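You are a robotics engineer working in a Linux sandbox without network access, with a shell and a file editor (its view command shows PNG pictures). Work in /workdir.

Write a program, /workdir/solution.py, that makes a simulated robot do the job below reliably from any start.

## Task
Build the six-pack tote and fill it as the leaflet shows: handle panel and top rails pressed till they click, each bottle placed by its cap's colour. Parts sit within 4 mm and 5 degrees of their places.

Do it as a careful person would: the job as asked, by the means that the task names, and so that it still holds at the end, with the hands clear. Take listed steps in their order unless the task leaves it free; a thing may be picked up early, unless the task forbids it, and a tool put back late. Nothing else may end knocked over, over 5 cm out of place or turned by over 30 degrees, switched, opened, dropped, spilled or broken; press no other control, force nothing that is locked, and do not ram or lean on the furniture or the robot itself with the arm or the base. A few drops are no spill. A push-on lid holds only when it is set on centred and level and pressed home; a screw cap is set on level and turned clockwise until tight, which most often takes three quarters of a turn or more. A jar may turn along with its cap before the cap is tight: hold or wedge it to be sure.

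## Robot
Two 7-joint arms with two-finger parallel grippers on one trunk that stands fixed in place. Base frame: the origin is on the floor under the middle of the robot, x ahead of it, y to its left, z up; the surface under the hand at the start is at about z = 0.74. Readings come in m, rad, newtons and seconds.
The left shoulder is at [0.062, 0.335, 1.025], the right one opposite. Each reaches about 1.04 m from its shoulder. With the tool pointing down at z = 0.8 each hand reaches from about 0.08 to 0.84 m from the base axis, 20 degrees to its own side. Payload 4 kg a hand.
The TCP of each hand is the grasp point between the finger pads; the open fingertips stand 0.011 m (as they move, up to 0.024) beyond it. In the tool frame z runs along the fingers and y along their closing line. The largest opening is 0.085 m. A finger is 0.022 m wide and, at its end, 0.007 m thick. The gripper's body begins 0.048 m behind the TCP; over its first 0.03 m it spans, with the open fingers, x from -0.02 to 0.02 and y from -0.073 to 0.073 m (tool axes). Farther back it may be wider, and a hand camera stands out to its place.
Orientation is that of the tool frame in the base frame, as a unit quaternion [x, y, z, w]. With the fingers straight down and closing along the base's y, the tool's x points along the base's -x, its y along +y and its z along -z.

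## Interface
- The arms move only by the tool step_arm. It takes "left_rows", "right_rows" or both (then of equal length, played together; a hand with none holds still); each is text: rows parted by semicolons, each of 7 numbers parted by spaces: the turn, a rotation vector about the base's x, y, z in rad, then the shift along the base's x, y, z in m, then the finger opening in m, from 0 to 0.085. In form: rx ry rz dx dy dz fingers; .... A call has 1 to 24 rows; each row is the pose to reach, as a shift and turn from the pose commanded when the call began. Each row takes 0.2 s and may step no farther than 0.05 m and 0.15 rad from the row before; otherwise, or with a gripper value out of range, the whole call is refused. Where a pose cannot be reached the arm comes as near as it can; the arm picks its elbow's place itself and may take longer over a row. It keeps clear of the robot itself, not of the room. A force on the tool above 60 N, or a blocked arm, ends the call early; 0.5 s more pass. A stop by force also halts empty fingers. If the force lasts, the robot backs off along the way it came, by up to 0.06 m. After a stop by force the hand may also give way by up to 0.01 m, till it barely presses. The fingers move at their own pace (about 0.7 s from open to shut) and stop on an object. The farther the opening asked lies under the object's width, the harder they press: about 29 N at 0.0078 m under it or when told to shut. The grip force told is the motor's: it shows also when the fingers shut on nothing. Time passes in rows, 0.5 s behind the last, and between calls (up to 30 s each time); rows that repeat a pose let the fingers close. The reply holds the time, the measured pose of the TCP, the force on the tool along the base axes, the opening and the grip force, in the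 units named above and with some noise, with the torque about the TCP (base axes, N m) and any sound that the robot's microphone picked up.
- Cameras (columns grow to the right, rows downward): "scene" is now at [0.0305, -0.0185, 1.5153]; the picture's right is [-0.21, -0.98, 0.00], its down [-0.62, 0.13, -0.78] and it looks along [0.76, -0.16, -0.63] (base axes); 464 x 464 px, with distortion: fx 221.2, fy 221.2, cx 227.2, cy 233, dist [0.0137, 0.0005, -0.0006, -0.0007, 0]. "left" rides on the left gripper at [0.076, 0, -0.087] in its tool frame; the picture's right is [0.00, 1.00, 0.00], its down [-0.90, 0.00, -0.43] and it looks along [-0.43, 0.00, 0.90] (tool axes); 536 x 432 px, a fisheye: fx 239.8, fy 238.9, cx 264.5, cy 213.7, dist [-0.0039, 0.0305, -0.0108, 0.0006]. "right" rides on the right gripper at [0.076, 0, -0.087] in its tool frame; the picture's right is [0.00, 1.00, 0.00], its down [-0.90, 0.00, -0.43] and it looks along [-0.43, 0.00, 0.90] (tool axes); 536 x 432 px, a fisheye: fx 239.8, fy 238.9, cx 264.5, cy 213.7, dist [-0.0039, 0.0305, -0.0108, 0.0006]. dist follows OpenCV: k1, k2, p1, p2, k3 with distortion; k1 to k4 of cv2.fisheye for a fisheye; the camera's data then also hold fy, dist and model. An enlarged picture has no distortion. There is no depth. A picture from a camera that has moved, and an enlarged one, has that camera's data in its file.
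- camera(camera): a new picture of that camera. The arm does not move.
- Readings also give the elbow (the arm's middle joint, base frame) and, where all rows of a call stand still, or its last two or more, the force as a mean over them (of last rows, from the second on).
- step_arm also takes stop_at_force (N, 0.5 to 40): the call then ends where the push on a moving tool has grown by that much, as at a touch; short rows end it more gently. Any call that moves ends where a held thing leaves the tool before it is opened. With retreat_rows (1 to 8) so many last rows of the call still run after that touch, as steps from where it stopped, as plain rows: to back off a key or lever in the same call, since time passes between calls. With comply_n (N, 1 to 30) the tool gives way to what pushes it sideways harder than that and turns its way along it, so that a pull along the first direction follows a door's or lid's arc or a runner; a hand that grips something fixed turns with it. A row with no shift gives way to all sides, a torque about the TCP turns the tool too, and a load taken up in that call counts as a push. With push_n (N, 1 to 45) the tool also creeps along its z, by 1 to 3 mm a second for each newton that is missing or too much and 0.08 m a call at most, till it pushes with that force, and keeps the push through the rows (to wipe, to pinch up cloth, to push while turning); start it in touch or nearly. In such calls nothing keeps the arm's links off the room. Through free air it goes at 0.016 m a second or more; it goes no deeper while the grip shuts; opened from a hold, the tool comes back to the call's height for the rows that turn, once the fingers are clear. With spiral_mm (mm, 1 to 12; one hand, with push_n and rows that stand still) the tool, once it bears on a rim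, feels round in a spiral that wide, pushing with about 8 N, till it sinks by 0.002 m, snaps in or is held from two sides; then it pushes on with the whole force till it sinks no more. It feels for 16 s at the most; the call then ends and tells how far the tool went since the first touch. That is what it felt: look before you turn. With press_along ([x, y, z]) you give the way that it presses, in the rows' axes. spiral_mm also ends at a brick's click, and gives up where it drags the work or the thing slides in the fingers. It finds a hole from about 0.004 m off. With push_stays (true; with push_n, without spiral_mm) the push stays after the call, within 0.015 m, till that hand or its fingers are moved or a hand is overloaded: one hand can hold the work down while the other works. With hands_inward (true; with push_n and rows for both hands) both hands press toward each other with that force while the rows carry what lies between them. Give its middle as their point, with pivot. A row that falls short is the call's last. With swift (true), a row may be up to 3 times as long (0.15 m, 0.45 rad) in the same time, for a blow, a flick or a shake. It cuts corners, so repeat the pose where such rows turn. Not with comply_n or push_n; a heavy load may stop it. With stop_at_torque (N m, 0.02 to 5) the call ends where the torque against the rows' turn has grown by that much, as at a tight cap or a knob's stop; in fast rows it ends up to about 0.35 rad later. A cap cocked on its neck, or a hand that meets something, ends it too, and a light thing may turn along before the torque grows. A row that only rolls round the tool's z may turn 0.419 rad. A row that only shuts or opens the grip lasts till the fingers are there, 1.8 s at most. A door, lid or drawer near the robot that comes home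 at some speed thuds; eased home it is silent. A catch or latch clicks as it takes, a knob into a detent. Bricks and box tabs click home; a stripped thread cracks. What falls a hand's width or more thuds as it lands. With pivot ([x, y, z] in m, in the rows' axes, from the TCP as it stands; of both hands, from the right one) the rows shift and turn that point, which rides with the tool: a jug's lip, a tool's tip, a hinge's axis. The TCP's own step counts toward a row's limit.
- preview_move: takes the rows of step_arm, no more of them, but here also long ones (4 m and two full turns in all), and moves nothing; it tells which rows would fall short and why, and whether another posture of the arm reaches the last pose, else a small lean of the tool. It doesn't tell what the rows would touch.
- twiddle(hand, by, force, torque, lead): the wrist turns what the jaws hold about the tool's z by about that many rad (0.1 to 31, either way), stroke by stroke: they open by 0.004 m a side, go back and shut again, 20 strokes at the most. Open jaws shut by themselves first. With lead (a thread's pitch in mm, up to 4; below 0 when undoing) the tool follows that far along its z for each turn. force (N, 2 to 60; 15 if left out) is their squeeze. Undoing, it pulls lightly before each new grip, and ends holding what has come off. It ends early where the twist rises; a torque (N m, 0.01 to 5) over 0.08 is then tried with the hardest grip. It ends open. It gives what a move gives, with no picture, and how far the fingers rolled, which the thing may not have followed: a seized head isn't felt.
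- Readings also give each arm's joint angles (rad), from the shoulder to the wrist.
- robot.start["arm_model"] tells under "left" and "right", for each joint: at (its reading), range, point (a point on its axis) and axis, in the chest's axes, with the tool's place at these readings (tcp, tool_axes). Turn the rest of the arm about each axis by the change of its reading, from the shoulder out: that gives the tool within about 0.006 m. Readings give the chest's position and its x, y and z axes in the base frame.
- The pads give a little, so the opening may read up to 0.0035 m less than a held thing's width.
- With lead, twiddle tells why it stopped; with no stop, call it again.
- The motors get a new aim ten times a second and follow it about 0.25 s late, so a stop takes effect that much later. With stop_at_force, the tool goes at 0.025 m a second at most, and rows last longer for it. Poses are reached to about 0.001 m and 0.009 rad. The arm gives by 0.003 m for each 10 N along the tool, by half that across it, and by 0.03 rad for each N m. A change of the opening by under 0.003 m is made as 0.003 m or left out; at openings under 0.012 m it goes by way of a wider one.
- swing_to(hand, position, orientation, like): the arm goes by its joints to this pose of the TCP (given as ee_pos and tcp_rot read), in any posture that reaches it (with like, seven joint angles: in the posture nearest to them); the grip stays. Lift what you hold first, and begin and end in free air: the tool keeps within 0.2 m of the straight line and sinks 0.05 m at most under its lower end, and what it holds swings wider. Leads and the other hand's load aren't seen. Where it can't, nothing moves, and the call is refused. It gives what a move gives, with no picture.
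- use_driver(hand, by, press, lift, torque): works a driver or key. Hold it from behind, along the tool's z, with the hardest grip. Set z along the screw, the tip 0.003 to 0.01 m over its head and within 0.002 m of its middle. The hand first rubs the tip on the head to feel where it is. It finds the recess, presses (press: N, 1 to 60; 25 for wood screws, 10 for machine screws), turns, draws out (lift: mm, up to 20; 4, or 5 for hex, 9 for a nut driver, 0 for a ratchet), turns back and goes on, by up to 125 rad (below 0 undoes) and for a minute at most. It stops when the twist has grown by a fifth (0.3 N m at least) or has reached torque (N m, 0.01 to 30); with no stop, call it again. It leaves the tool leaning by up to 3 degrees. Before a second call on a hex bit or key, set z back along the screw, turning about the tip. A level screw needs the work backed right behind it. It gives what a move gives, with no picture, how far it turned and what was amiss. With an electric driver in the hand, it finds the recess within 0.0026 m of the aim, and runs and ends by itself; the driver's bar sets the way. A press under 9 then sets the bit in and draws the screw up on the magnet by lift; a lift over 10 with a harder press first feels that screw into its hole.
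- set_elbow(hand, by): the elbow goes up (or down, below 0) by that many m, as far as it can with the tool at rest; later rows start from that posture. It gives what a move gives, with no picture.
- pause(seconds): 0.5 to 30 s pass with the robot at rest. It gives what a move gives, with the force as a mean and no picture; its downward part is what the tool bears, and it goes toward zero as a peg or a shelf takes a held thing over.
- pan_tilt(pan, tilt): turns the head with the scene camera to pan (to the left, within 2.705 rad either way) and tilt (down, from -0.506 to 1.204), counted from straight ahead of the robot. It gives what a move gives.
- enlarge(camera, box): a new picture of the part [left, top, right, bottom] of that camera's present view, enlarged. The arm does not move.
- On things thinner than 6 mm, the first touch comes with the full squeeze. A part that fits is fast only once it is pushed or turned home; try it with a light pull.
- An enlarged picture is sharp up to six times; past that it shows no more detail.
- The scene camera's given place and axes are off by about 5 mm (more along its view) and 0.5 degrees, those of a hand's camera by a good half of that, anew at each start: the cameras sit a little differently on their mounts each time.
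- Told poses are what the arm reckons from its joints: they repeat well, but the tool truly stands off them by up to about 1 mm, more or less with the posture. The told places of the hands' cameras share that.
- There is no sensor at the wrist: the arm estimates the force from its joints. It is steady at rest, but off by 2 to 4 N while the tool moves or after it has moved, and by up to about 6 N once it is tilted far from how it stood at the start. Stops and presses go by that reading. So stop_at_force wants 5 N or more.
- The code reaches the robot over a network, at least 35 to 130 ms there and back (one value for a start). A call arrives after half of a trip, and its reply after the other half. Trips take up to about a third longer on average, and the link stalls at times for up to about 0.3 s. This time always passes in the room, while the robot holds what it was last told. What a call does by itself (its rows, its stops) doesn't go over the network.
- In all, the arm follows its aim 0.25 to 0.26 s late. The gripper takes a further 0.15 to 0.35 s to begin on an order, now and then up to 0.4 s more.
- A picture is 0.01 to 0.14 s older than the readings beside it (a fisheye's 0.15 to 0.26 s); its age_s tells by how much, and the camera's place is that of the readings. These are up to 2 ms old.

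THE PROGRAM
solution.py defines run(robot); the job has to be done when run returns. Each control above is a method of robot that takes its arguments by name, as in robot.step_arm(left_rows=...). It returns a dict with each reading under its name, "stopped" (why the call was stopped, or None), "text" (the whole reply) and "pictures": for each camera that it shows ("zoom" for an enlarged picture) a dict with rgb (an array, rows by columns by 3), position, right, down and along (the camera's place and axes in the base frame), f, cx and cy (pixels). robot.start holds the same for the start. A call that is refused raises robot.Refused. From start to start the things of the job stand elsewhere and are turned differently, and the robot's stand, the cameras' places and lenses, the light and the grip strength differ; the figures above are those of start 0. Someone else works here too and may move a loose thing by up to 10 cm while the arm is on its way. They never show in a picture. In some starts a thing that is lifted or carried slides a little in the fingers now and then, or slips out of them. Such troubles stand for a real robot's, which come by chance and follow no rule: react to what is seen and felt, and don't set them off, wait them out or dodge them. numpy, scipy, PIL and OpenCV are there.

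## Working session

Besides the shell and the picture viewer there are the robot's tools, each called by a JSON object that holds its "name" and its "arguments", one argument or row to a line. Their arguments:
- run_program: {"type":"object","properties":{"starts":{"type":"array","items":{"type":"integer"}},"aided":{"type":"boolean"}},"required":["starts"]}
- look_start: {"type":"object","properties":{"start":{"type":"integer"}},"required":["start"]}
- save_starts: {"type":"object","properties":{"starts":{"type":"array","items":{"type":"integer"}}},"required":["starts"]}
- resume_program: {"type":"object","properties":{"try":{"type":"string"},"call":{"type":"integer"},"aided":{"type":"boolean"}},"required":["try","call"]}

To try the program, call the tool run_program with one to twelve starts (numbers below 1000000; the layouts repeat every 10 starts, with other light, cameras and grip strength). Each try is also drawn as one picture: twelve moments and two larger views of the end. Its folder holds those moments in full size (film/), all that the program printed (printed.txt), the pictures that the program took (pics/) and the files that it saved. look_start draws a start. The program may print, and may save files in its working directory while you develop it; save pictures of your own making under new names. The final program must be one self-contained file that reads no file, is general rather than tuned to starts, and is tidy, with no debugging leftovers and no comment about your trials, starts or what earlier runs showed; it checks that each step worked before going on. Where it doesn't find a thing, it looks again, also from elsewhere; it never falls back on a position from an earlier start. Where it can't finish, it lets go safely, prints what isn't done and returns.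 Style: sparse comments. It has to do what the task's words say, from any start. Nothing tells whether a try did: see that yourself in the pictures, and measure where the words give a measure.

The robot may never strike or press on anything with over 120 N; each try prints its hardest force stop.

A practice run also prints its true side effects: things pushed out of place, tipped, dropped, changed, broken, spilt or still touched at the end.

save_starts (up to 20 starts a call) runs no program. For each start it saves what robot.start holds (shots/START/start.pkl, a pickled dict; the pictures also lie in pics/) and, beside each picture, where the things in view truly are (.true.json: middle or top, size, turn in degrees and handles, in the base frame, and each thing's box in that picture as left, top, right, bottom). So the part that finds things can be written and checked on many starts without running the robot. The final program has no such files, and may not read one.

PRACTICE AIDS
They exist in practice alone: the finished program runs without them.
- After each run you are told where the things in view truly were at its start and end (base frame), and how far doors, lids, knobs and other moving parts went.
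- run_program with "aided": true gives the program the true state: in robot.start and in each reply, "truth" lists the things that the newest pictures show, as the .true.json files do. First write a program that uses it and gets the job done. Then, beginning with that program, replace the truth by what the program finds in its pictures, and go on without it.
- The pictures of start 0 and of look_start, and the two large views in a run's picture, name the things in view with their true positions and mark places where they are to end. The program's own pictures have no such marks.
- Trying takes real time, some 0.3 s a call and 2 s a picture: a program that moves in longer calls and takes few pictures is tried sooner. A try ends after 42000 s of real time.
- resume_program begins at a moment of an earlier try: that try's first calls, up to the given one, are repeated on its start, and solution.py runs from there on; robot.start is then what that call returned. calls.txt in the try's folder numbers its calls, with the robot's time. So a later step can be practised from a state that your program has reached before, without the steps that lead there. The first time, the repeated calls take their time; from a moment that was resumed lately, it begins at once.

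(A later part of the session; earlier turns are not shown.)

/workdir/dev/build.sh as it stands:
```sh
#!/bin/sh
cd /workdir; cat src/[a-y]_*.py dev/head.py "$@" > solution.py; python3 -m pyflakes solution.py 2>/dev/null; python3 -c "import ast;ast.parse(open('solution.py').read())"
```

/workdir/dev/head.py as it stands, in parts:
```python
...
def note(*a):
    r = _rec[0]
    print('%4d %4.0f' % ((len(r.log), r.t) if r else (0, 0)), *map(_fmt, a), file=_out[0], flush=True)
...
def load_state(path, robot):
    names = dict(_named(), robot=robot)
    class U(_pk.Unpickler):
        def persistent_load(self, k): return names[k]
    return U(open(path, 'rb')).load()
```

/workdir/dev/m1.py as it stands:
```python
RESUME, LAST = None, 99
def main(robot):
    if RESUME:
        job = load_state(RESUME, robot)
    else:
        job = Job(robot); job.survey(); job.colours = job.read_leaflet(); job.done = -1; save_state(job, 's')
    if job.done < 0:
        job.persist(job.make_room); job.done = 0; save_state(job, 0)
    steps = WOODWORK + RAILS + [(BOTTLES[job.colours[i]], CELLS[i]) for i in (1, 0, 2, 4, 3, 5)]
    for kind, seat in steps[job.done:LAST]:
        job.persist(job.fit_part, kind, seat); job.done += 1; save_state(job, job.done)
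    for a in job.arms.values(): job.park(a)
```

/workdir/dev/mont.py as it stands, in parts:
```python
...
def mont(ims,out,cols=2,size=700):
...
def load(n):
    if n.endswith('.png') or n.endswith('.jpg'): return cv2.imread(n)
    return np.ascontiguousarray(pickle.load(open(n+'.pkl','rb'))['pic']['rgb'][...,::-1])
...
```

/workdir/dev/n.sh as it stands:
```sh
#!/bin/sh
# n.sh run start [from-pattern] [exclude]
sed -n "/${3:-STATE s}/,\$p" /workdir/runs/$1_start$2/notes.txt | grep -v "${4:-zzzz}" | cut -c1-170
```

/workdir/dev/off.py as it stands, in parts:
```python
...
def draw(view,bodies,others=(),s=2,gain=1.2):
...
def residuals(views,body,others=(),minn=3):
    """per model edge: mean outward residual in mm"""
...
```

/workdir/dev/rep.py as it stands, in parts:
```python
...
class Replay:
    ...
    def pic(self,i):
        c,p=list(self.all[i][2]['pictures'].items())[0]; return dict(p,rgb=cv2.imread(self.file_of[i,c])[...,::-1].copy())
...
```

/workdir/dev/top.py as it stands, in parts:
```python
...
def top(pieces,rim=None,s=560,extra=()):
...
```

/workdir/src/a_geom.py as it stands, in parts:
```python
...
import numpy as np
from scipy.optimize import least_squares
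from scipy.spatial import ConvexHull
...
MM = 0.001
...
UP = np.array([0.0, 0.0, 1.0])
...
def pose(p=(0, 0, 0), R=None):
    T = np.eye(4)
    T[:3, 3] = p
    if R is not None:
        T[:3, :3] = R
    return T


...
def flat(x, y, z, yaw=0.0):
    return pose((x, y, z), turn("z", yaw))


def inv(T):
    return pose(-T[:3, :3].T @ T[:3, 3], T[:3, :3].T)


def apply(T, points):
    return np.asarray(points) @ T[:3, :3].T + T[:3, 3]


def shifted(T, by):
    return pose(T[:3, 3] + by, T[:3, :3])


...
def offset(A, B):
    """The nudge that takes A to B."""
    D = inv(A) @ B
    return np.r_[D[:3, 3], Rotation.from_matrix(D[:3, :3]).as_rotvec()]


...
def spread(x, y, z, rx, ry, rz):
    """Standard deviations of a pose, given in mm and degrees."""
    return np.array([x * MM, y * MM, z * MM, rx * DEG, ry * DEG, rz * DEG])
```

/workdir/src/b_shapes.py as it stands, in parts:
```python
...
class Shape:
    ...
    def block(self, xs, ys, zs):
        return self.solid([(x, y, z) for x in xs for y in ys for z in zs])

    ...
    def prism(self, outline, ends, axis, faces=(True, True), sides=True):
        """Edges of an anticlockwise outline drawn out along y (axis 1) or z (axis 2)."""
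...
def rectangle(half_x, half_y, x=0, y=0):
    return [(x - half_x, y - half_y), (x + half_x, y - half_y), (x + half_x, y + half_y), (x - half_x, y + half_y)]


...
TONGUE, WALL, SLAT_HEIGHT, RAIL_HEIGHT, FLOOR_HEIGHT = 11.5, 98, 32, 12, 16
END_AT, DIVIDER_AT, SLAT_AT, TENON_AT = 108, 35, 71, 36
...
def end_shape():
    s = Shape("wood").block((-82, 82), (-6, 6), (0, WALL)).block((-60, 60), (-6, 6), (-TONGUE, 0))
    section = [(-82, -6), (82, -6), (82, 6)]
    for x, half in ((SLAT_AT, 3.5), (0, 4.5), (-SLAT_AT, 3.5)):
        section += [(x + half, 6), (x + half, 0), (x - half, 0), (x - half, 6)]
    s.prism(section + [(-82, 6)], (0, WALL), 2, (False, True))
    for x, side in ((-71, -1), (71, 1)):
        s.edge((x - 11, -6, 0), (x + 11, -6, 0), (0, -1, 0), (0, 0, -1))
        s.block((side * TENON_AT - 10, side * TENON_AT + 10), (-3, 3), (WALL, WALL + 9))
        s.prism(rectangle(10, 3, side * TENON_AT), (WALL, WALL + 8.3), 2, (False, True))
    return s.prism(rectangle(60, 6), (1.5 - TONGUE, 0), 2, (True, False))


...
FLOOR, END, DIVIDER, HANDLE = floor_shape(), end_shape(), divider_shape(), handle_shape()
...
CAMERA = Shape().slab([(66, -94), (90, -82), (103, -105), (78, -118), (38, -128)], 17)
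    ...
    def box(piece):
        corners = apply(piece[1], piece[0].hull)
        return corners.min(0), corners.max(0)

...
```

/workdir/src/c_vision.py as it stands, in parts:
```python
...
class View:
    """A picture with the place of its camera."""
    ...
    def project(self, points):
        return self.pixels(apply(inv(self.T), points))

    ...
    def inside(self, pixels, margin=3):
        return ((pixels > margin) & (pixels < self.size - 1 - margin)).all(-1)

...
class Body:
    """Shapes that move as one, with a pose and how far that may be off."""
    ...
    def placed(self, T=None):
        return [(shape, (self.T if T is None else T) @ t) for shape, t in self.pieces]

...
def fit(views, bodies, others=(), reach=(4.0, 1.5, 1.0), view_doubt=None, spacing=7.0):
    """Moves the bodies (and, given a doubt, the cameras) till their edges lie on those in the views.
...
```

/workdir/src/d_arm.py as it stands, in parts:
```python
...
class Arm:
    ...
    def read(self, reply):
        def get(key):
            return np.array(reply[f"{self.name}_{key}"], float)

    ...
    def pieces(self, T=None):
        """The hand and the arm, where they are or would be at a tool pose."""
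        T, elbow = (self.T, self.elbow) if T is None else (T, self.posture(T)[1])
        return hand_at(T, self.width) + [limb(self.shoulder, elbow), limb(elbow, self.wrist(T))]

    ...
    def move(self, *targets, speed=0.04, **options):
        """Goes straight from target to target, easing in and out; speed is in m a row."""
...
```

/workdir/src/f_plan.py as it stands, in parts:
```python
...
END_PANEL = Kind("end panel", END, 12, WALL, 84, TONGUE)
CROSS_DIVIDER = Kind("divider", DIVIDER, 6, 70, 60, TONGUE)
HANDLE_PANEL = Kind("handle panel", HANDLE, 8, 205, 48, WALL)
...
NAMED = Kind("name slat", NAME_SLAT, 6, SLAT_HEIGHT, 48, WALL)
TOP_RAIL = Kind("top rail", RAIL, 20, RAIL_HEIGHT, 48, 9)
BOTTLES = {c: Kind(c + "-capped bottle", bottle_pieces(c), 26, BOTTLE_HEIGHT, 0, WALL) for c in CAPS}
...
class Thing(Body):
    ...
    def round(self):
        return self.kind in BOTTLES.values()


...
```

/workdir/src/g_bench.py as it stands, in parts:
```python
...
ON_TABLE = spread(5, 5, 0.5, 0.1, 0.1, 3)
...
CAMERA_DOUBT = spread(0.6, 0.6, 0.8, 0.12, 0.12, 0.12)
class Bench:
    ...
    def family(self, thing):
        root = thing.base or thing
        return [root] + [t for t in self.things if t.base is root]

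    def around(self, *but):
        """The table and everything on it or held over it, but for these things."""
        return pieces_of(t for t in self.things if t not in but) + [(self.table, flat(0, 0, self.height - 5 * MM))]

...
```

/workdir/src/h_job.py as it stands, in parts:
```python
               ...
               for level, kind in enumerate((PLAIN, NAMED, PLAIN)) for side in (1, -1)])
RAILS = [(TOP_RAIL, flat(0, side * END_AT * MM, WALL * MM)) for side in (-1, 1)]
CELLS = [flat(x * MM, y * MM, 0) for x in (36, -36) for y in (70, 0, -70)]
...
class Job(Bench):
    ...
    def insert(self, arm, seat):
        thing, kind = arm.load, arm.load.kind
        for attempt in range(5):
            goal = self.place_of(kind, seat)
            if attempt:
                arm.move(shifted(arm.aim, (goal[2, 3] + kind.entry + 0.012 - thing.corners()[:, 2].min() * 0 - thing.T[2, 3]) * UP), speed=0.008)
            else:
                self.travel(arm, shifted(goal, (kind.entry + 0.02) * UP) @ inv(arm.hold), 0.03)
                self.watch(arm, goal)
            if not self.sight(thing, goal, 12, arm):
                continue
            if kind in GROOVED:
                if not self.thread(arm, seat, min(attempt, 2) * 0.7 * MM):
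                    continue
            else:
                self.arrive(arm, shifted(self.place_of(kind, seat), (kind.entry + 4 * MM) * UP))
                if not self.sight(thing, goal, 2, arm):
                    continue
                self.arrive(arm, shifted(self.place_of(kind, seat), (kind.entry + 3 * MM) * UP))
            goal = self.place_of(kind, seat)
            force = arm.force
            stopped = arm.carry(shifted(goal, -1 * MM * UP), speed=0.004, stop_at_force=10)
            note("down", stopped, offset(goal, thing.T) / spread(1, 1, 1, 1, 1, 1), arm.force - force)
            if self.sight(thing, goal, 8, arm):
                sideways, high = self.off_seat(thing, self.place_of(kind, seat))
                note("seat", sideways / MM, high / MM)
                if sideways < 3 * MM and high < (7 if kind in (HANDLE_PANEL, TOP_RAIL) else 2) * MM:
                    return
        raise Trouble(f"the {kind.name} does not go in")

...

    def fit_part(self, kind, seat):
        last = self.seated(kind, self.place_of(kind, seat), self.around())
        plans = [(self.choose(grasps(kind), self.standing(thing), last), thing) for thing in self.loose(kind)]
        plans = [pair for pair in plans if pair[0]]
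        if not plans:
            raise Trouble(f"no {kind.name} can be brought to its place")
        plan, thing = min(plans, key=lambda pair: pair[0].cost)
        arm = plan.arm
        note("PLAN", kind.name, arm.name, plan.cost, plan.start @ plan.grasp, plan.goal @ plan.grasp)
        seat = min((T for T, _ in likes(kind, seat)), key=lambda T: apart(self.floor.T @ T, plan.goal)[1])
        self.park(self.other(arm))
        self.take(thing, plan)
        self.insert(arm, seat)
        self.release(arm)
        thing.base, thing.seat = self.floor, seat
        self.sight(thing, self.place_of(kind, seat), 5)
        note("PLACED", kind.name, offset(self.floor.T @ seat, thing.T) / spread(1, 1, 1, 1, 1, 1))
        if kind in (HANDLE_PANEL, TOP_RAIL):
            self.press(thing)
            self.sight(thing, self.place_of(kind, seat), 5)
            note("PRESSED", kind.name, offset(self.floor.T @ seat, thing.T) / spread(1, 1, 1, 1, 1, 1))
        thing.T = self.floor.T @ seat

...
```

```bash
cd /workdir; python3 - <<'E'
p='src/a_geom.py'; s=open(p).read()
s=s.replace('''def inv(T):
    return pose(-T[:3, :3].T @ T[:3, 3], T[:3, :3].T)


''','').replace("from scipy.optimize","from numpy.linalg import inv\nfrom scipy.optimize")
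open(p,'w').write(s)
E
cat >> dev/top.py <<'E'
def views_at(folder,job,calls):
    r=Replay(folder); out=[]
    for c in calls:
        n,kw,rep=r.all[c-1]
        if not rep['pictures']: continue
        for i in range(c-1,-1,-1):
            if 'left_ee_pos' in r.all[i][2]:
                for a in job.arms.values(): l,a.load=a.load,None; a.read(r.all[i][2]); a.load=l
                break
        cam=kw['camera']
        bl=[p for name,a in job.arms.items() for p in a.pieces() if name!=cam or p[0] is not CAMERA]
        out.append(View(r.pic(c-1),cam,job.eyes.mount[cam],job.eyes.white[cam],bl))
    return out
E
cat > /tmp/d.py <<'E'
exec(open('/workdir/dev/top.py').read())
F='runs/016_start1'
j=load_state(F+'/state_1.pkl',None); V=views_at(F,j,[156,157,158]); e=[t for t in j.things if t.seat is not None][0]
fl=Body(FLOOR,j.floor.T,ON_TABLE*.5); b=Body(END,e.T,spread(1,1,.01,1,.3,.5))
fit(V,[fl,b],j.around(j.floor,e),(3,1.5,1.2),CAMERA_DOUBT); print(offset(fl.T@e.seat,b.T)/spread(1,1,1,1,1,1))
residuals(V,b,fl.placed())
mont([draw(v,[fl,b],j.around(j.floor,e),2,1/v.white.mean()) for v in V],'/tmp/m.png',2,900)
E
python3 /tmp/d.py 2>&1 | tail -50
```

```text
[-0.25  0.03 -0.14  0.28  0.22 -0.22]
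[-82.  -6.  98.] [82. -6. 98.] -0.08(39) +0.08(14)
[-82.  -6.   0.] [-82.  -6.  98.] -0.29(12)
[82. -6. 98.] [82.  6. 98.] -0.83(6) +0.67(5)
[82. -6.  0.] [82. -6. 98.] -0.00(18)
[82.  6. 98.] [74.5  6.  98. ] +0.08(4)
[82.  6.  0.] [82.  6. 98.] -0.13(18)
[74.5  6.  98. ] [74.5  0.  98. ] +0.66(3)
[74.5  0.  98. ] [67.5  0.  98. ] +0.23(3)
[67.5  0.  98. ] [67.5  6.  98. ] -0.55(3)
[67.5  6.  98. ] [ 4.5  6.  98. ] -0.06(26) -0.38(9)
[ 4.5  0.  98. ] [-4.5  0.  98. ] +0.50(3)
[-4.5  6.  98. ] [-67.5   6.   98. ] -0.19(16)
[-4.5  6.   0. ] [-4.5  6.  98. ] +0.08(7)
[-74.5   6.    0. ] [-74.5   6.   98. ] +0.13(8)
[-82.  -6.   0.] [-60.  -6.   0.] -0.59(3)
[ 26.   -3.  106.3] [ 46.   -3.  106.3] +1.20(8) -0.33(5)
```

View /tmp/m.png

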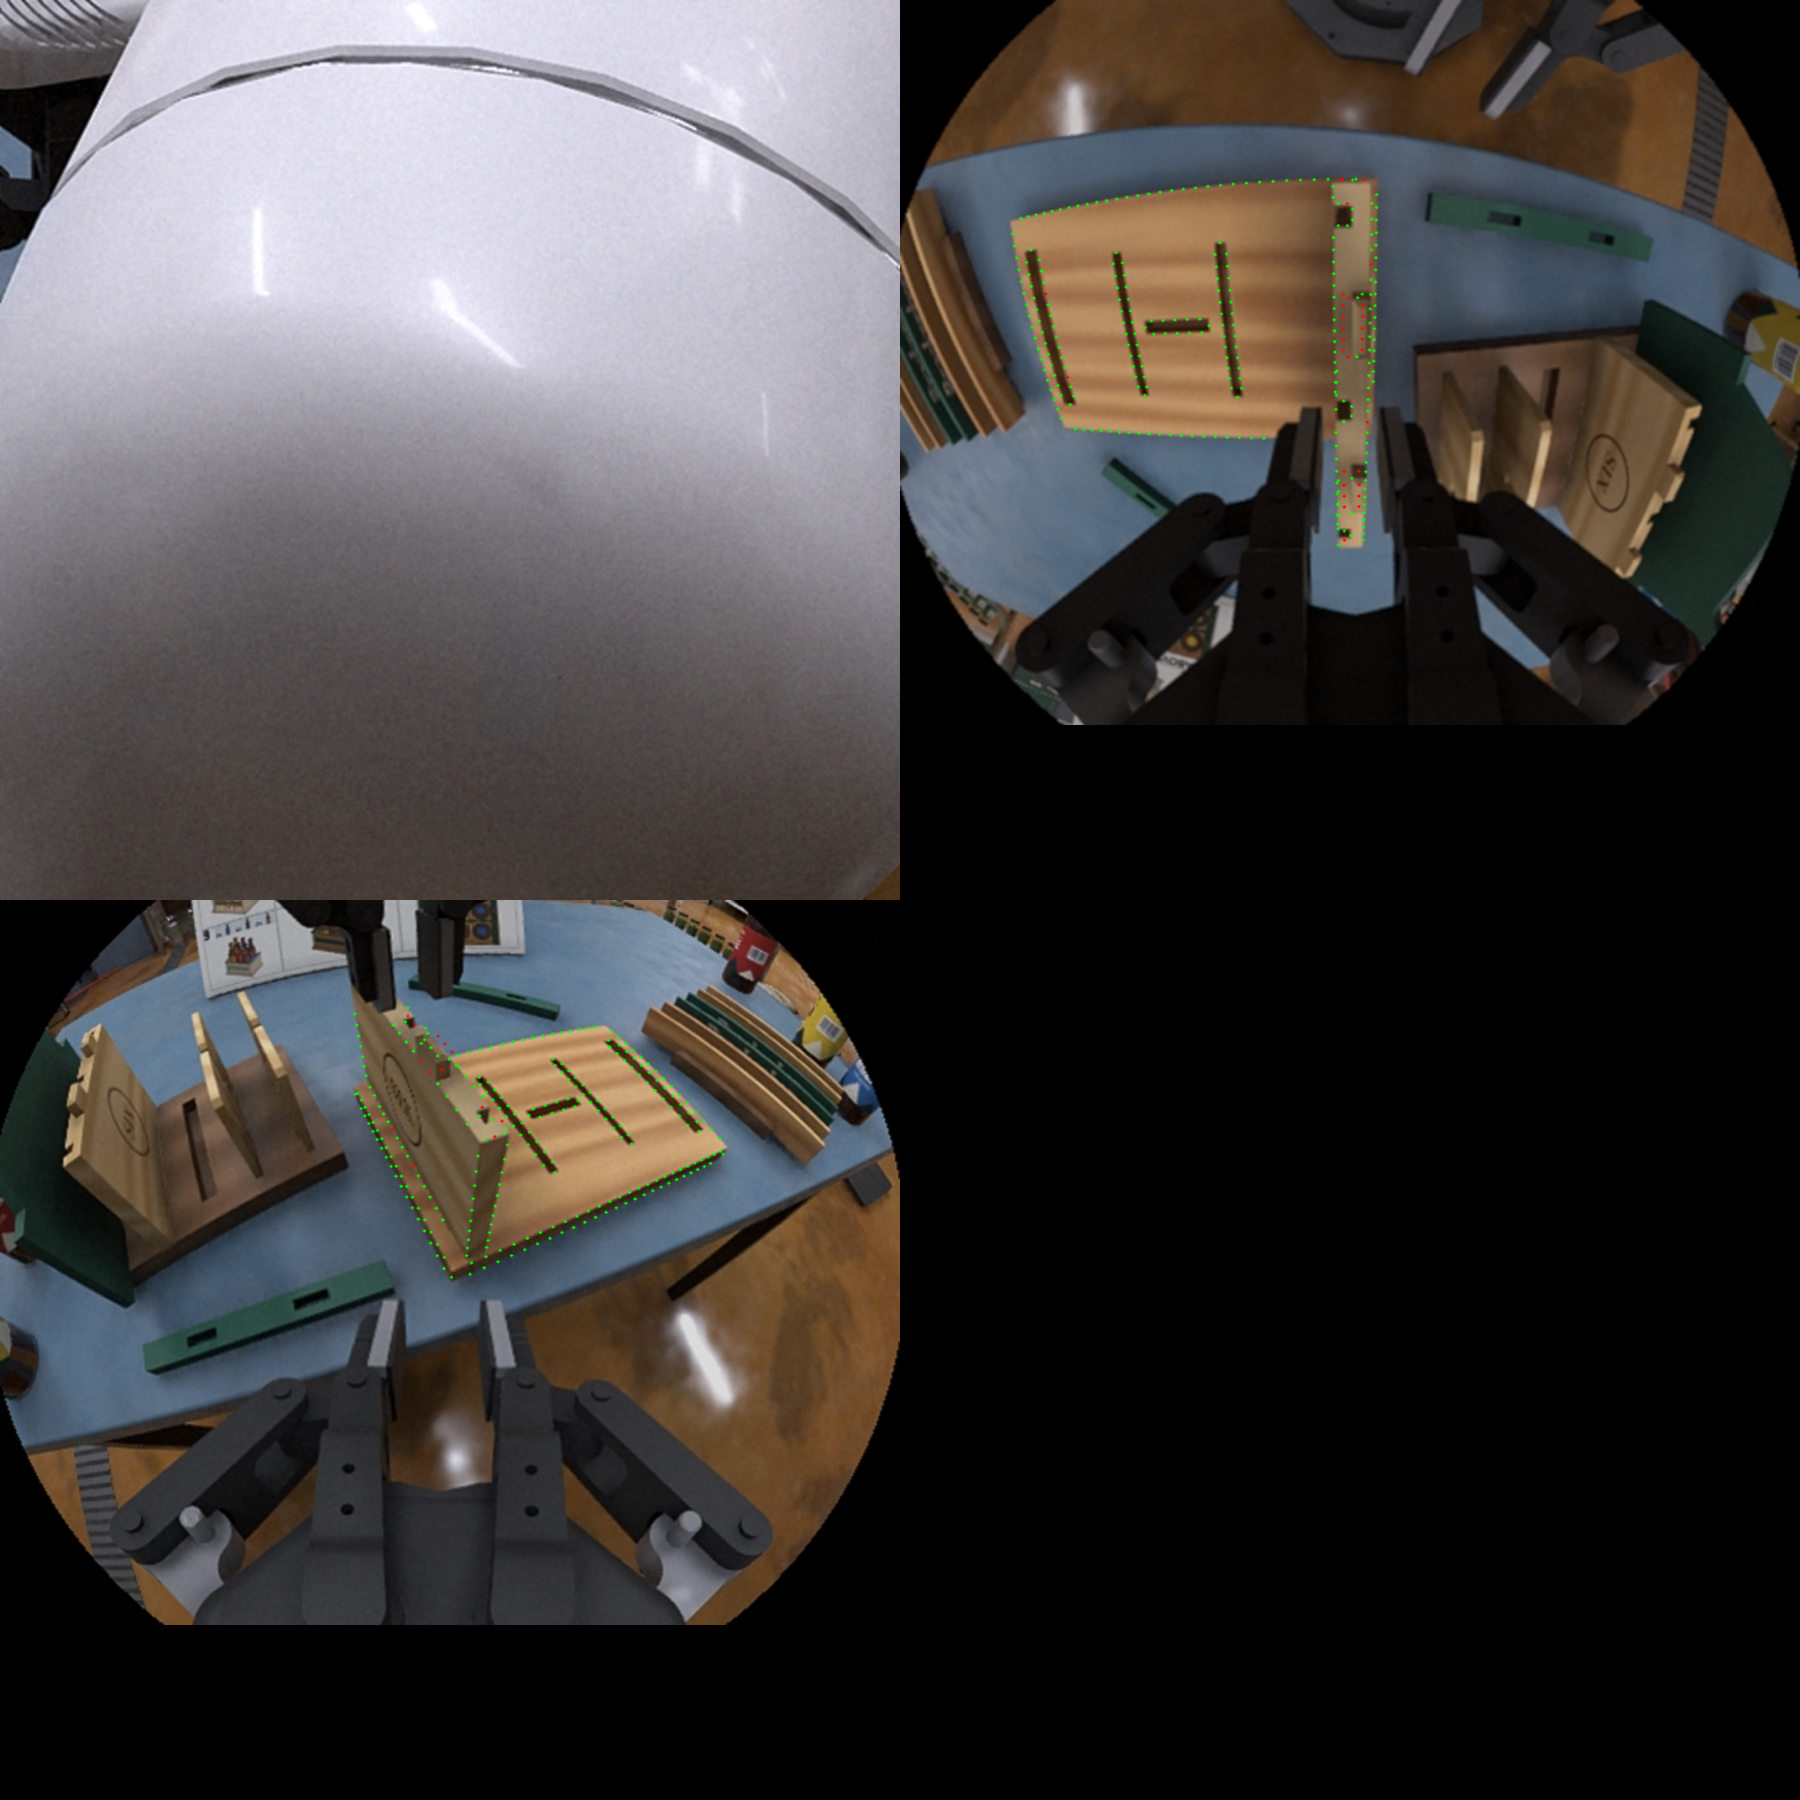

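```bash
cd /workdir; cat > /tmp/d.py <<'E'
exec(open('/workdir/dev/top.py').read())
def crop(v,pts,m=14,size=600,marks=()):
    p=v.project(pts); c=p.mean(0); h=np.ptp(p,axis=0).max()/2+m; s=size/2/h
    M=np.array([[s,0,size/2-s*c[0]],[0,s,size/2-s*c[1]]])
    im=cv2.warpAffine(np.clip(v.picture['rgb'][...,::-1]*1.3/v.white.mean(),0,255).astype(np.uint8),M,(size,size),flags=cv2.INTER_CUBIC)
    for q in marks:
        u=v.project(q)@M[:,:2].T+M[:,2]
        for x in u: cv2.circle(im,tuple(np.round(x).astype(int)),2,(0,255,0),-1)
    return im
ims=[]
for F,k,calls in (('runs/016_start1',1,[157,158]),('runs/016_start1',2,[196,197]),('runs/016_start1',4,[295,296]),('runs/016_start1',4,[363,364])):
    j=load_state(F+f'/state_{k}.pkl',None); V=views_at(F,j,calls)
    U,_,W=np.linalg.svd(j.floor.T[:3,:3]); j.floor.T[:3,:3]=U@W
    es=[t for t in j.things if t.seat is not None and t.kind is END_PANEL]
    wh=Body([(FLOOR,np.eye(4))]+[(END,e.seat) for e in es],j.floor.T,ON_TABLE*.5)
    fit(V,[wh],j.around(*j.family(j.floor)),(3,1.5,1.2),CAMERA_DOUBT)
    for v in V:
        best=[]
        for e in es:
          for x in(-36,36):
            T=wh.T@e.seat; box=apply(T,np.array([(x+a,y,z) for a in(-10,10) for y in(-6,0) for z in(98,107)])*MM)
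            if v.inside(v.project(box)).all(): best.append((np.linalg.norm(box[0]-v.T[:3,3]),box))
        if best: b=min(best,key=lambda b:b[0])[1]; ims.append(crop(v,b,marks=[b]))
mont(ims,'/tmp/m.png',4,400)
E
python3 /tmp/d.py 2>&1 | tail; sed -n '/^def crop/,/return im/p' /tmp/d.py >> dev/top.py
```

```text
(no output)
```

View /tmp/m.png

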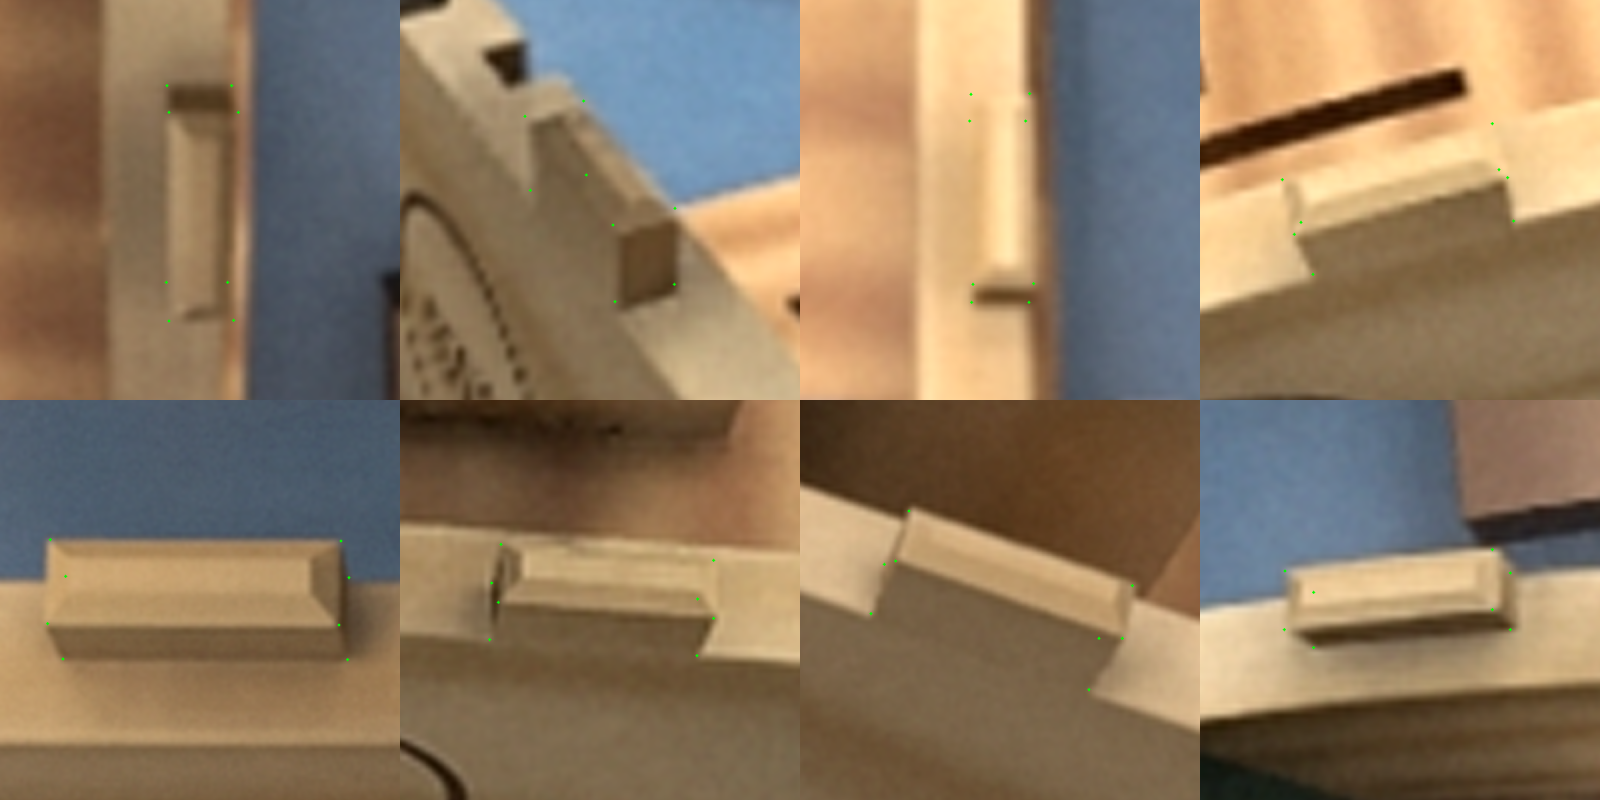

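```bash
cd /workdir; python3 - <<'E'
import json,glob
t=json.load(open(glob.glob('/workdir/shots/0/**/*scene.true.json',recursive=True)[0]))
t=t if isinstance(t,list) else t.get('things',t)
seen=set()
for x in t:
    if x['name'] not in seen: seen.add(x['name']); print(x['name'],x.get('size'),x.get('middle'))
p='/workdir/src/b_shapes.py'; s=open(p).read()
s=s.replace('''        s.block((side * TENON_AT - 10, side * TENON_AT + 10), (-3, 3), (WALL, WALL + 9))
        s.prism(rectangle(10, 3, side * TENON_AT), (WALL, WALL + 8.3), 2, (False, True))''','''        s.block((side * TENON_AT - 10, side * TENON_AT + 10), (-6, 0), (WALL, WALL + 9))
        s.prism(rectangle(10, 3, side * TENON_AT, -3), (WALL, WALL + 9), 2, (False, True))''')
open(p,'w').write(s)
p='/workdir/src/h_job.py'; s=open(p).read()
s=s.replace("flat(0, side * END_AT * MM, WALL * MM)) for side","flat(0, side * (END_AT + 3) * MM, WALL * MM)) for side")
open(p,'w').write(s)
p='/workdir/src/f_plan.py'; s=open(p).read()
s=s.replace('RAIL_HEIGHT, 48, 9)','RAIL_HEIGHT, 48, 12)')
open(p,'w').write(s)
E
cat > /tmp/d.py <<'E'
exec(open('/workdir/dev/top.py').read())
ims=[]
for F,k,calls,kind in (('runs/016_start1',3,[231,232,233],CROSS_DIVIDER),('runs/016_start1',5,[313,314,315],HANDLE_PANEL)):
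    j=load_state(F+f'/state_{k}.pkl',None); V=views_at(F,j,calls)
    U,_,W=np.linalg.svd(j.floor.T[:3,:3]); j.floor.T[:3,:3]=U@W
    es=[t for t in j.things if t.seat is not None]; e=[t for t in es if t.kind is kind][-1]
    wh=Body([(FLOOR,np.eye(4))]+[(t.pieces[0][0],t.seat) for t in es if t is not e],j.floor.T,ON_TABLE*.5)
    b=Body(e.pieces,j.floor.T@e.seat,spread(1,1,2,.6,.3,.5))
    fit(V,[wh,b],j.around(*j.family(j.floor)),(3,1.5,1.2),CAMERA_DOUBT); print(kind.name,offset(wh.T@e.seat,b.T)/spread(1,1,1,1,1,1))
    residuals(V,b,wh.placed(),4)
    ims+=[draw(v,[wh,b],j.around(*j.family(j.floor)),2,1/v.white.mean()) for v in V[1:]]
mont(ims,'/tmp/m.png',2,800)
E
python3 /tmp/d.py 2>&1 | tail -50
```

```text
tote floor [0.248, 0.168, 0.016] None
end panel [0.012, 0.164, 0.118] None
cross divider [0.135, 0.006, 0.082] None
plain slat [0.215, 0.006, 0.032] None
name slat [0.215, 0.006, 0.032] None
yellow-capped bottle [0.061, 0.061, 0.226] None
red-capped bottle [0.061, 0.061, 0.226] None
blue-capped bottle [0.061, 0.061, 0.226] None
divider [-0.61  0.09  1.23  0.01 -0.   -0.07]
[50.  3.  0.] [67.5  3.   0. ] -0.03(4)
[67.5 -3.   0. ] [67.5 -3.  66. ] -0.24(10)
[63.5 -3.  70. ] [ 7.5 -3.  70. ] -0.32(10) -0.31(14)
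[63.5  3.  70. ] [ 7.5  3.  70. ] -0.17(20) -0.02(9)
[ 4.5 -3.  66. ] [ 4.5 -3.  35. ] -0.69(5)
[ 4.5  3.  66. ] [ 4.5  3.  35. ] -0.21(8) -0.06(5)
[-4.5 -3.  35. ] [-4.5 -3.  66. ] -0.09(5)
[-4.5  3.  35. ] [-4.5  3.  66. ] -0.19(8)
[-7.5 -3.  70. ] [-63.5  -3.   70. ] -0.29(18) -0.05(15)
[-7.5  3.  70. ] [-63.5   3.   70. ] -0.18(18) -0.46(7) +0.15(14)
[-67.5  -3.   66. ] [-67.5  -3.    0. ] -0.16(14) -0.23(9)
[-67.5   3.   66. ] [-67.5   3.    0. ] -0.16(16)
[-67.5   3.    0. ] [-50.   3.   0.] -0.24(6)
handle panel [ 0.12  0.71  2.06  0.03 -0.01 -0.17]
[107.5  -4.   95. ] [90. -4. 95.] -0.17(4)
[107.5   4.   95. ] [90.  4. 95.] -0.03(4)
[90. -4. 95.] [ 62.  -4. 159.] +0.24(18) -0.11(17)
[90.  4. 95.] [ 62.   4. 159.] -0.18(15)
[ 62.  -4. 159.] [ 58.  -4. 195.] -0.13(11) -0.19(9)
[ 62.   4. 159.] [ 58.   4. 195.] -0.30(9)
[ 58.  -4. 195.] [ 48.  -4. 205.] +0.15(4) -0.03(5)
[ 58.   4. 195.] [ 48.   4. 205.] -0.05(4) -0.46(4)
[ 48.  -4. 205.] [-48.  -4. 205.] +0.20(40) +0.04(30) -0.04(11)
[ 48.   4. 205.] [-48.   4. 205.] -0.17(36) -0.24(30) +0.24(8)
[-48.  -4. 205.] [-58.  -4. 195.] +0.20(6)
[-48.   4. 205.] [-58.   4. 195.] -0.17(6)
[-58.  -4. 195.] [-62.  -4. 159.] -0.04(11)
[-58.   4. 195.] [-62.   4. 159.] -0.15(11) -0.28(6)
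[-62.  -4. 159.] [-90.  -4.  95.] +0.30(23)
[-62.   4. 159.] [-90.   4.  95.] -0.08(23) -0.11(7)
[-90.  -4.  95.] [-107.5   -4.    95. ] -0.17(5)
[-90.   4.  95.] [-107.5    4.    95. ] -0.09(5)
[-30.  -4. 158.] [ 30.  -4. 158.] -0.03(24)
[-30.   4. 158.] [ 30.   4. 158.] -0.26(24) +0.24(17)
[-30.  -4. 184.] [ 30.  -4. 184.] +0.16(25)
[-30.   4. 184.] [ 30.   4. 184.] +0.14(6)
```

View /tmp/m.png

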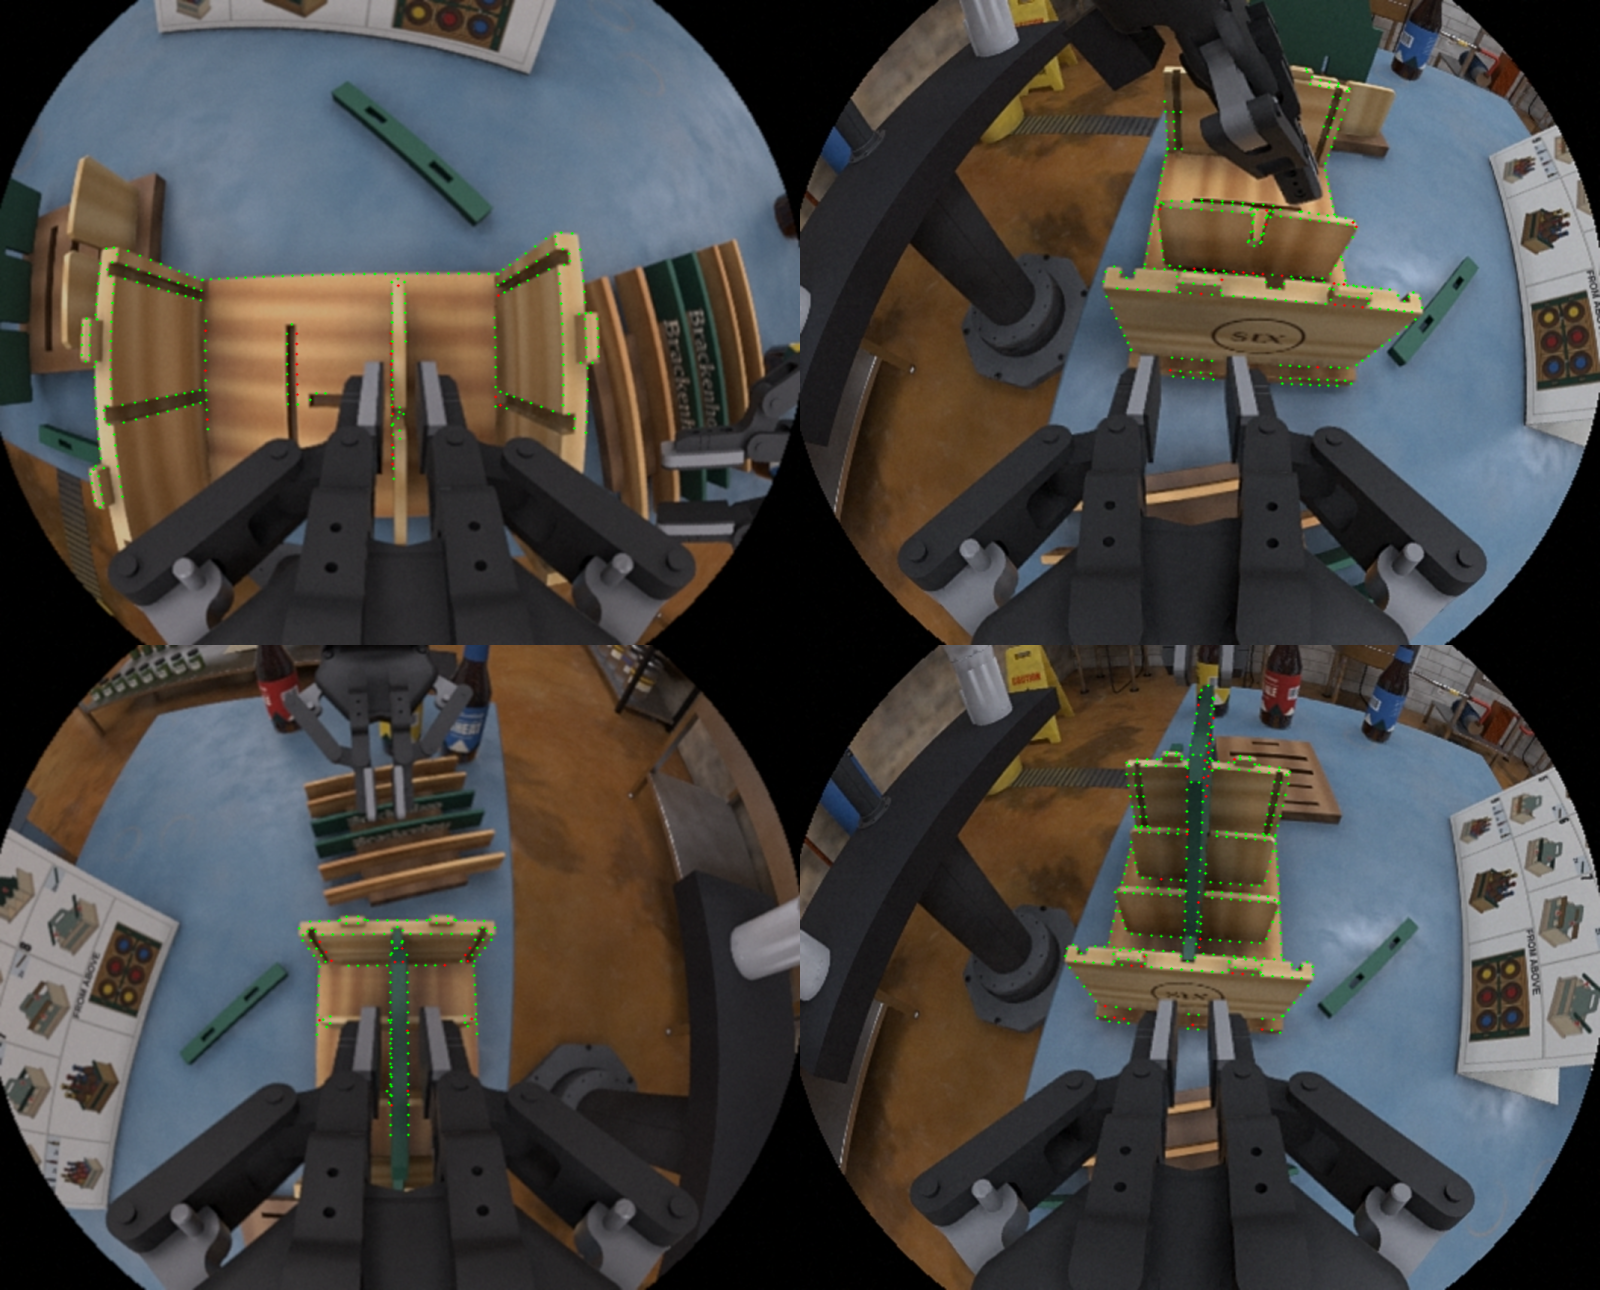

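```bash
cd /workdir; python3 - <<'E'
p='src/h_job.py'; s=open(p).read()
a=s.index('        force = arm.force\n        note("touch"'); b=s.index('    def fit_part')
s=s[:a]+'''        force, arm.heard = arm.force, []
        arm.move(shifted(touch, -0.008 * UP), speed=0.002, stop_at_force=6)
        note("touch", (arm.T - touch)[:3, 3] / MM)
        for _ in range(12):
            clicked = bool(arm.heard)
            stopped = arm.move(shifted(arm.aim, -4 * MM * UP), speed=0.002)
            note("press", (arm.T - touch)[:3, 3] / MM, arm.force - force, arm.heard)
            if clicked or stopped or (arm.force - force)[2] > 48:
                break
        arm.move(shifted(touch, 0.04 * UP), speed=0.01)

'''+s[b:]
s=s.replace("(7 if kind in (HANDLE_PANEL, TOP_RAIL) else 2) * MM","(7 if kind in (HANDLE_PANEL, TOP_RAIL) else 3.2) * MM")
open(p,'w').write(s)
E
dev/build.sh dev/m1.py
```

```text
(no output)
```

{"name": "run_program", "arguments": {
  "starts": [1,7]
}}

```text
start 1: the program ran to its end; ended at 655 s after 433 calls; force stops 0; side effects: none; picture: runs/017_start1/film.png
truly, at the start (base frame, m): tote floor middle [0.719, -0.164, 0.748], turned -85.0 degrees; end panel middle [0.69, 0.112, 0.806], turned -78.0 degrees; cross divider middle [0.705, 0.038, 0.787], turned 12.0 degrees; end panel middle [0.682, 0.149, 0.806], turned -78.0 degrees; cross divider middle [0.697, 0.075, 0.787], turned 12.0 degrees; plain slat middle [0.622, -0.354, 0.762], turned 20.0 degrees; plain slat middle [0.634, -0.386, 0.762], turned 20.0 degrees; name slat middle [0.646, -0.418, 0.762], turned 20.0 degrees; name slat middle [0.657, -0.45, 0.762], turned 20.0 degrees; plain slat middle [0.669, -0.482, 0.762], turned 20.0 degrees; plain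 slat middle [0.681, -0.514, 0.762], turned 20.0 degrees; yellow-capped bottle middle [0.569, 0.32, 0.853], turned -101.0 degrees; red-capped bottle middle [0.689, 0.312, 0.853], turned -66.0 degrees; blue-capped bottle middle [0.895, 0.358, 0.853], turned 170.0 degrees; yellow-capped bottle middle [0.664, -0.604, 0.853], turned 84.0 degrees; red-capped bottle middle [0.862, -0.667, 0.853], turned 110.0 degrees
truly, at the end (base frame, m): tote floor middle [0.625, -0.151, 0.748], turned -84.0 degrees; end panel middle [0.613, -0.043, 0.804], turned 96.0 degrees; cross divider middle [0.628, -0.185, 0.785], turned 6.0 degrees; end panel middle [0.635, -0.258, 0.804], turned -84.0 degrees; cross divider middle [0.621, -0.116, 0.785], turned 6.0 degrees; plain slat middle [0.694, -0.143, 0.772], turned 96.0 degrees; plain slat middle [0.553, -0.157, 0.772], turned 96.0 degrees; name slat middle [0.646, -0.419, 0.762], turned 20.0 degrees; name slat middle [0.658, -0.45, 0.762], turned 20.0 degrees; plain slat middle [0.67, -0.482, 0.762], turned 20.0 degrees; plain slat middle [0.681, -0.514, 0.762], turned 20.0 degrees; yellow-capped bottle middle [0.569, 0.32, 0.853], turned -101.0 degrees; red-capped bottle middle [0.689, 0.312, 0.853], turned -66.0 degrees; blue-capped bottle middle [0.895, 0.358, 0.853], turned 170.0 degrees; yellow-capped bottle middle [0.664, -0.604, 0.853], turned 84.0 degrees; red-capped bottle middle [0.862, -0.667, 0.853], turned 110.0 degrees
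Trouble('no name slat can be brought to its place')

start 7: the program ran to its end; ended at 668 s after 443 calls; force stops 0; side effects: none; picture: runs/017_start7/film.png
truly, at the start (base frame, m): tote floor middle [0.747, -0.148, 0.748], turned -95.0 degrees; end panel middle [0.674, 0.111, 0.806], turned -75.0 degrees; cross divider middle [0.693, 0.037, 0.787], turned 15.0 degrees; end panel middle [0.664, 0.148, 0.806], turned -75.0 degrees; cross divider middle [0.683, 0.074, 0.787], turned 15.0 degrees; plain slat middle [0.794, -0.349, 0.762], turned -21.0 degrees; plain slat middle [0.782, -0.381, 0.762], turned -21.0 degrees; name slat middle [0.77, -0.413, 0.762], turned -21.0 degrees; name slat middle [0.758, -0.445, 0.762], turned -21.0 degrees; plain slat middle [0.746, -0.477, 0.762], turned -21.0 degrees; plain slat middle [0.733, -0.508, 0.762], turned -21.0 degrees; yellow-capped bottle middle [0.614, 0.316, 0.853], turned 98.0 degrees; red-capped bottle middle [0.7, 0.289, 0.853], turned -102.0 degrees; blue-capped bottle middle [0.909, 0.249, 0.853], turned -120.0 degrees; yellow-capped bottle middle [0.708, -0.612, 0.853], turned -80.0 degrees; red-capped bottle middle [0.938, -0.55, 0.853], turned -44.0 degrees
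truly, at the end (base frame, m): tote floor middle [0.623, -0.138, 0.748], turned -95.0 degrees; end panel middle [0.633, -0.03, 0.804], turned 85.0 degrees; cross divider middle [0.619, -0.173, 0.785], turned -5.0 degrees; end panel middle [0.612, -0.246, 0.804], turned -95.0 degrees; cross divider middle [0.626, -0.103, 0.785], turned -5.0 degrees; plain slat middle [0.793, -0.351, 0.762], turned -21.0 degrees; plain slat middle [0.781, -0.383, 0.762], turned -21.0 degrees; name slat middle [0.769, -0.415, 0.762], turned -21.0 degrees; name slat middle [0.757, -0.447, 0.762], turned -21.0 degrees; plain slat middle [0.551, -0.132, 0.772], turned 84.0 degrees; plain slat middle [0.693, -0.145, 0.772], turned 84.0 degrees; yellow-capped bottle middle [0.614, 0.316, 0.853], turned 98.0 degrees; red-capped bottle middle [0.7, 0.289, 0.853], turned -102.0 degrees; blue-capped bottle middle [0.909, 0.249, 0.853], turned -120.0 degrees; yellow-capped bottle middle [0.708, -0.612, 0.853], turned -80.0 degrees; red-capped bottle middle [0.938, -0.55, 0.853], turned -44.0 degrees
Trouble('no name slat can be brought to its place')
```

```bash
cd /workdir; for s in 1 7; do dev/n.sh 017 $s "STATE s" | grep "PLAN\|PLACED\|PRESSED\|AGAIN\|TROUBLE\|TEXT\|seat\|missed" | cut -c1-140 | awk '/PLAN plain/{n++} n>=1'; done
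```

```text
 345  520 PLAN plain slat right 1.52 [623.6 -354.6 784.2|180.00 -6.95 20.09] [696.3 -143.4 793.8|180.00 -7.00 95.93]
 382  576 seat 1.42 -0.71
 387  580 PLACED plain slat [-0.82 -0.16 -1.45  0.09  0.34  0.06]
 387  580 PLAN plain slat right 1.00 [633.6 -387.3 782.3|179.96 0.02 20.15] [553.7 -157.9 793.0|180.00 0.00 95.68]
 428  650 seat 1.66 -0.62
 433  655 PLACED plain slat [-1.09 -0.67  0.23  0.94  0.04  0.1 ]
 433  655 AGAIN no name slat can be brought to its place
 433  655 AGAIN no name slat can be brought to its place
 433  655 AGAIN no name slat can be brought to its place
 433  655 AGAIN no name slat can be brought to its place
 433  655 AGAIN no name slat can be brought to its place
 433  655 AGAIN no name slat can be brought to its place
 433  655 TROUBLE no name slat can be brought to its place
 357  538 PLAN plain slat right 1.25 [733.4 -508.9 785.2|179.94 -6.98 -21.00] [694.5 -144.7 794.2|180.00 -7.00 84.52]
 395  594 seat 1.60 -0.88
 400  598 PLACED plain slat [-0.31 -0.03 -1.51 -0.56 -0.29 -0.18]
 400  598 PLAN plain slat right 1.05 [746.3 -477.7 785.7|179.97 -7.04 -20.98] [551.9 -131.2 794.3|180.00 -7.00 84.26]
 438  664 seat 2.12 0.28
 443  668 PLACED plain slat [-0.27  0.69  0.52 -1.15 -0.16 -0.14]
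 443  668 AGAIN no name slat can be brought to its place
 443  668 AGAIN no name slat can be brought to its place
 443  668 AGAIN no name slat can be brought to its place
 443  668 AGAIN no name slat can be brought to its place
 443  668 AGAIN no name slat can be brought to its place
 443  668 AGAIN no name slat can be brought to its place
 443  668 TROUBLE no name slat can be brought to its place
```

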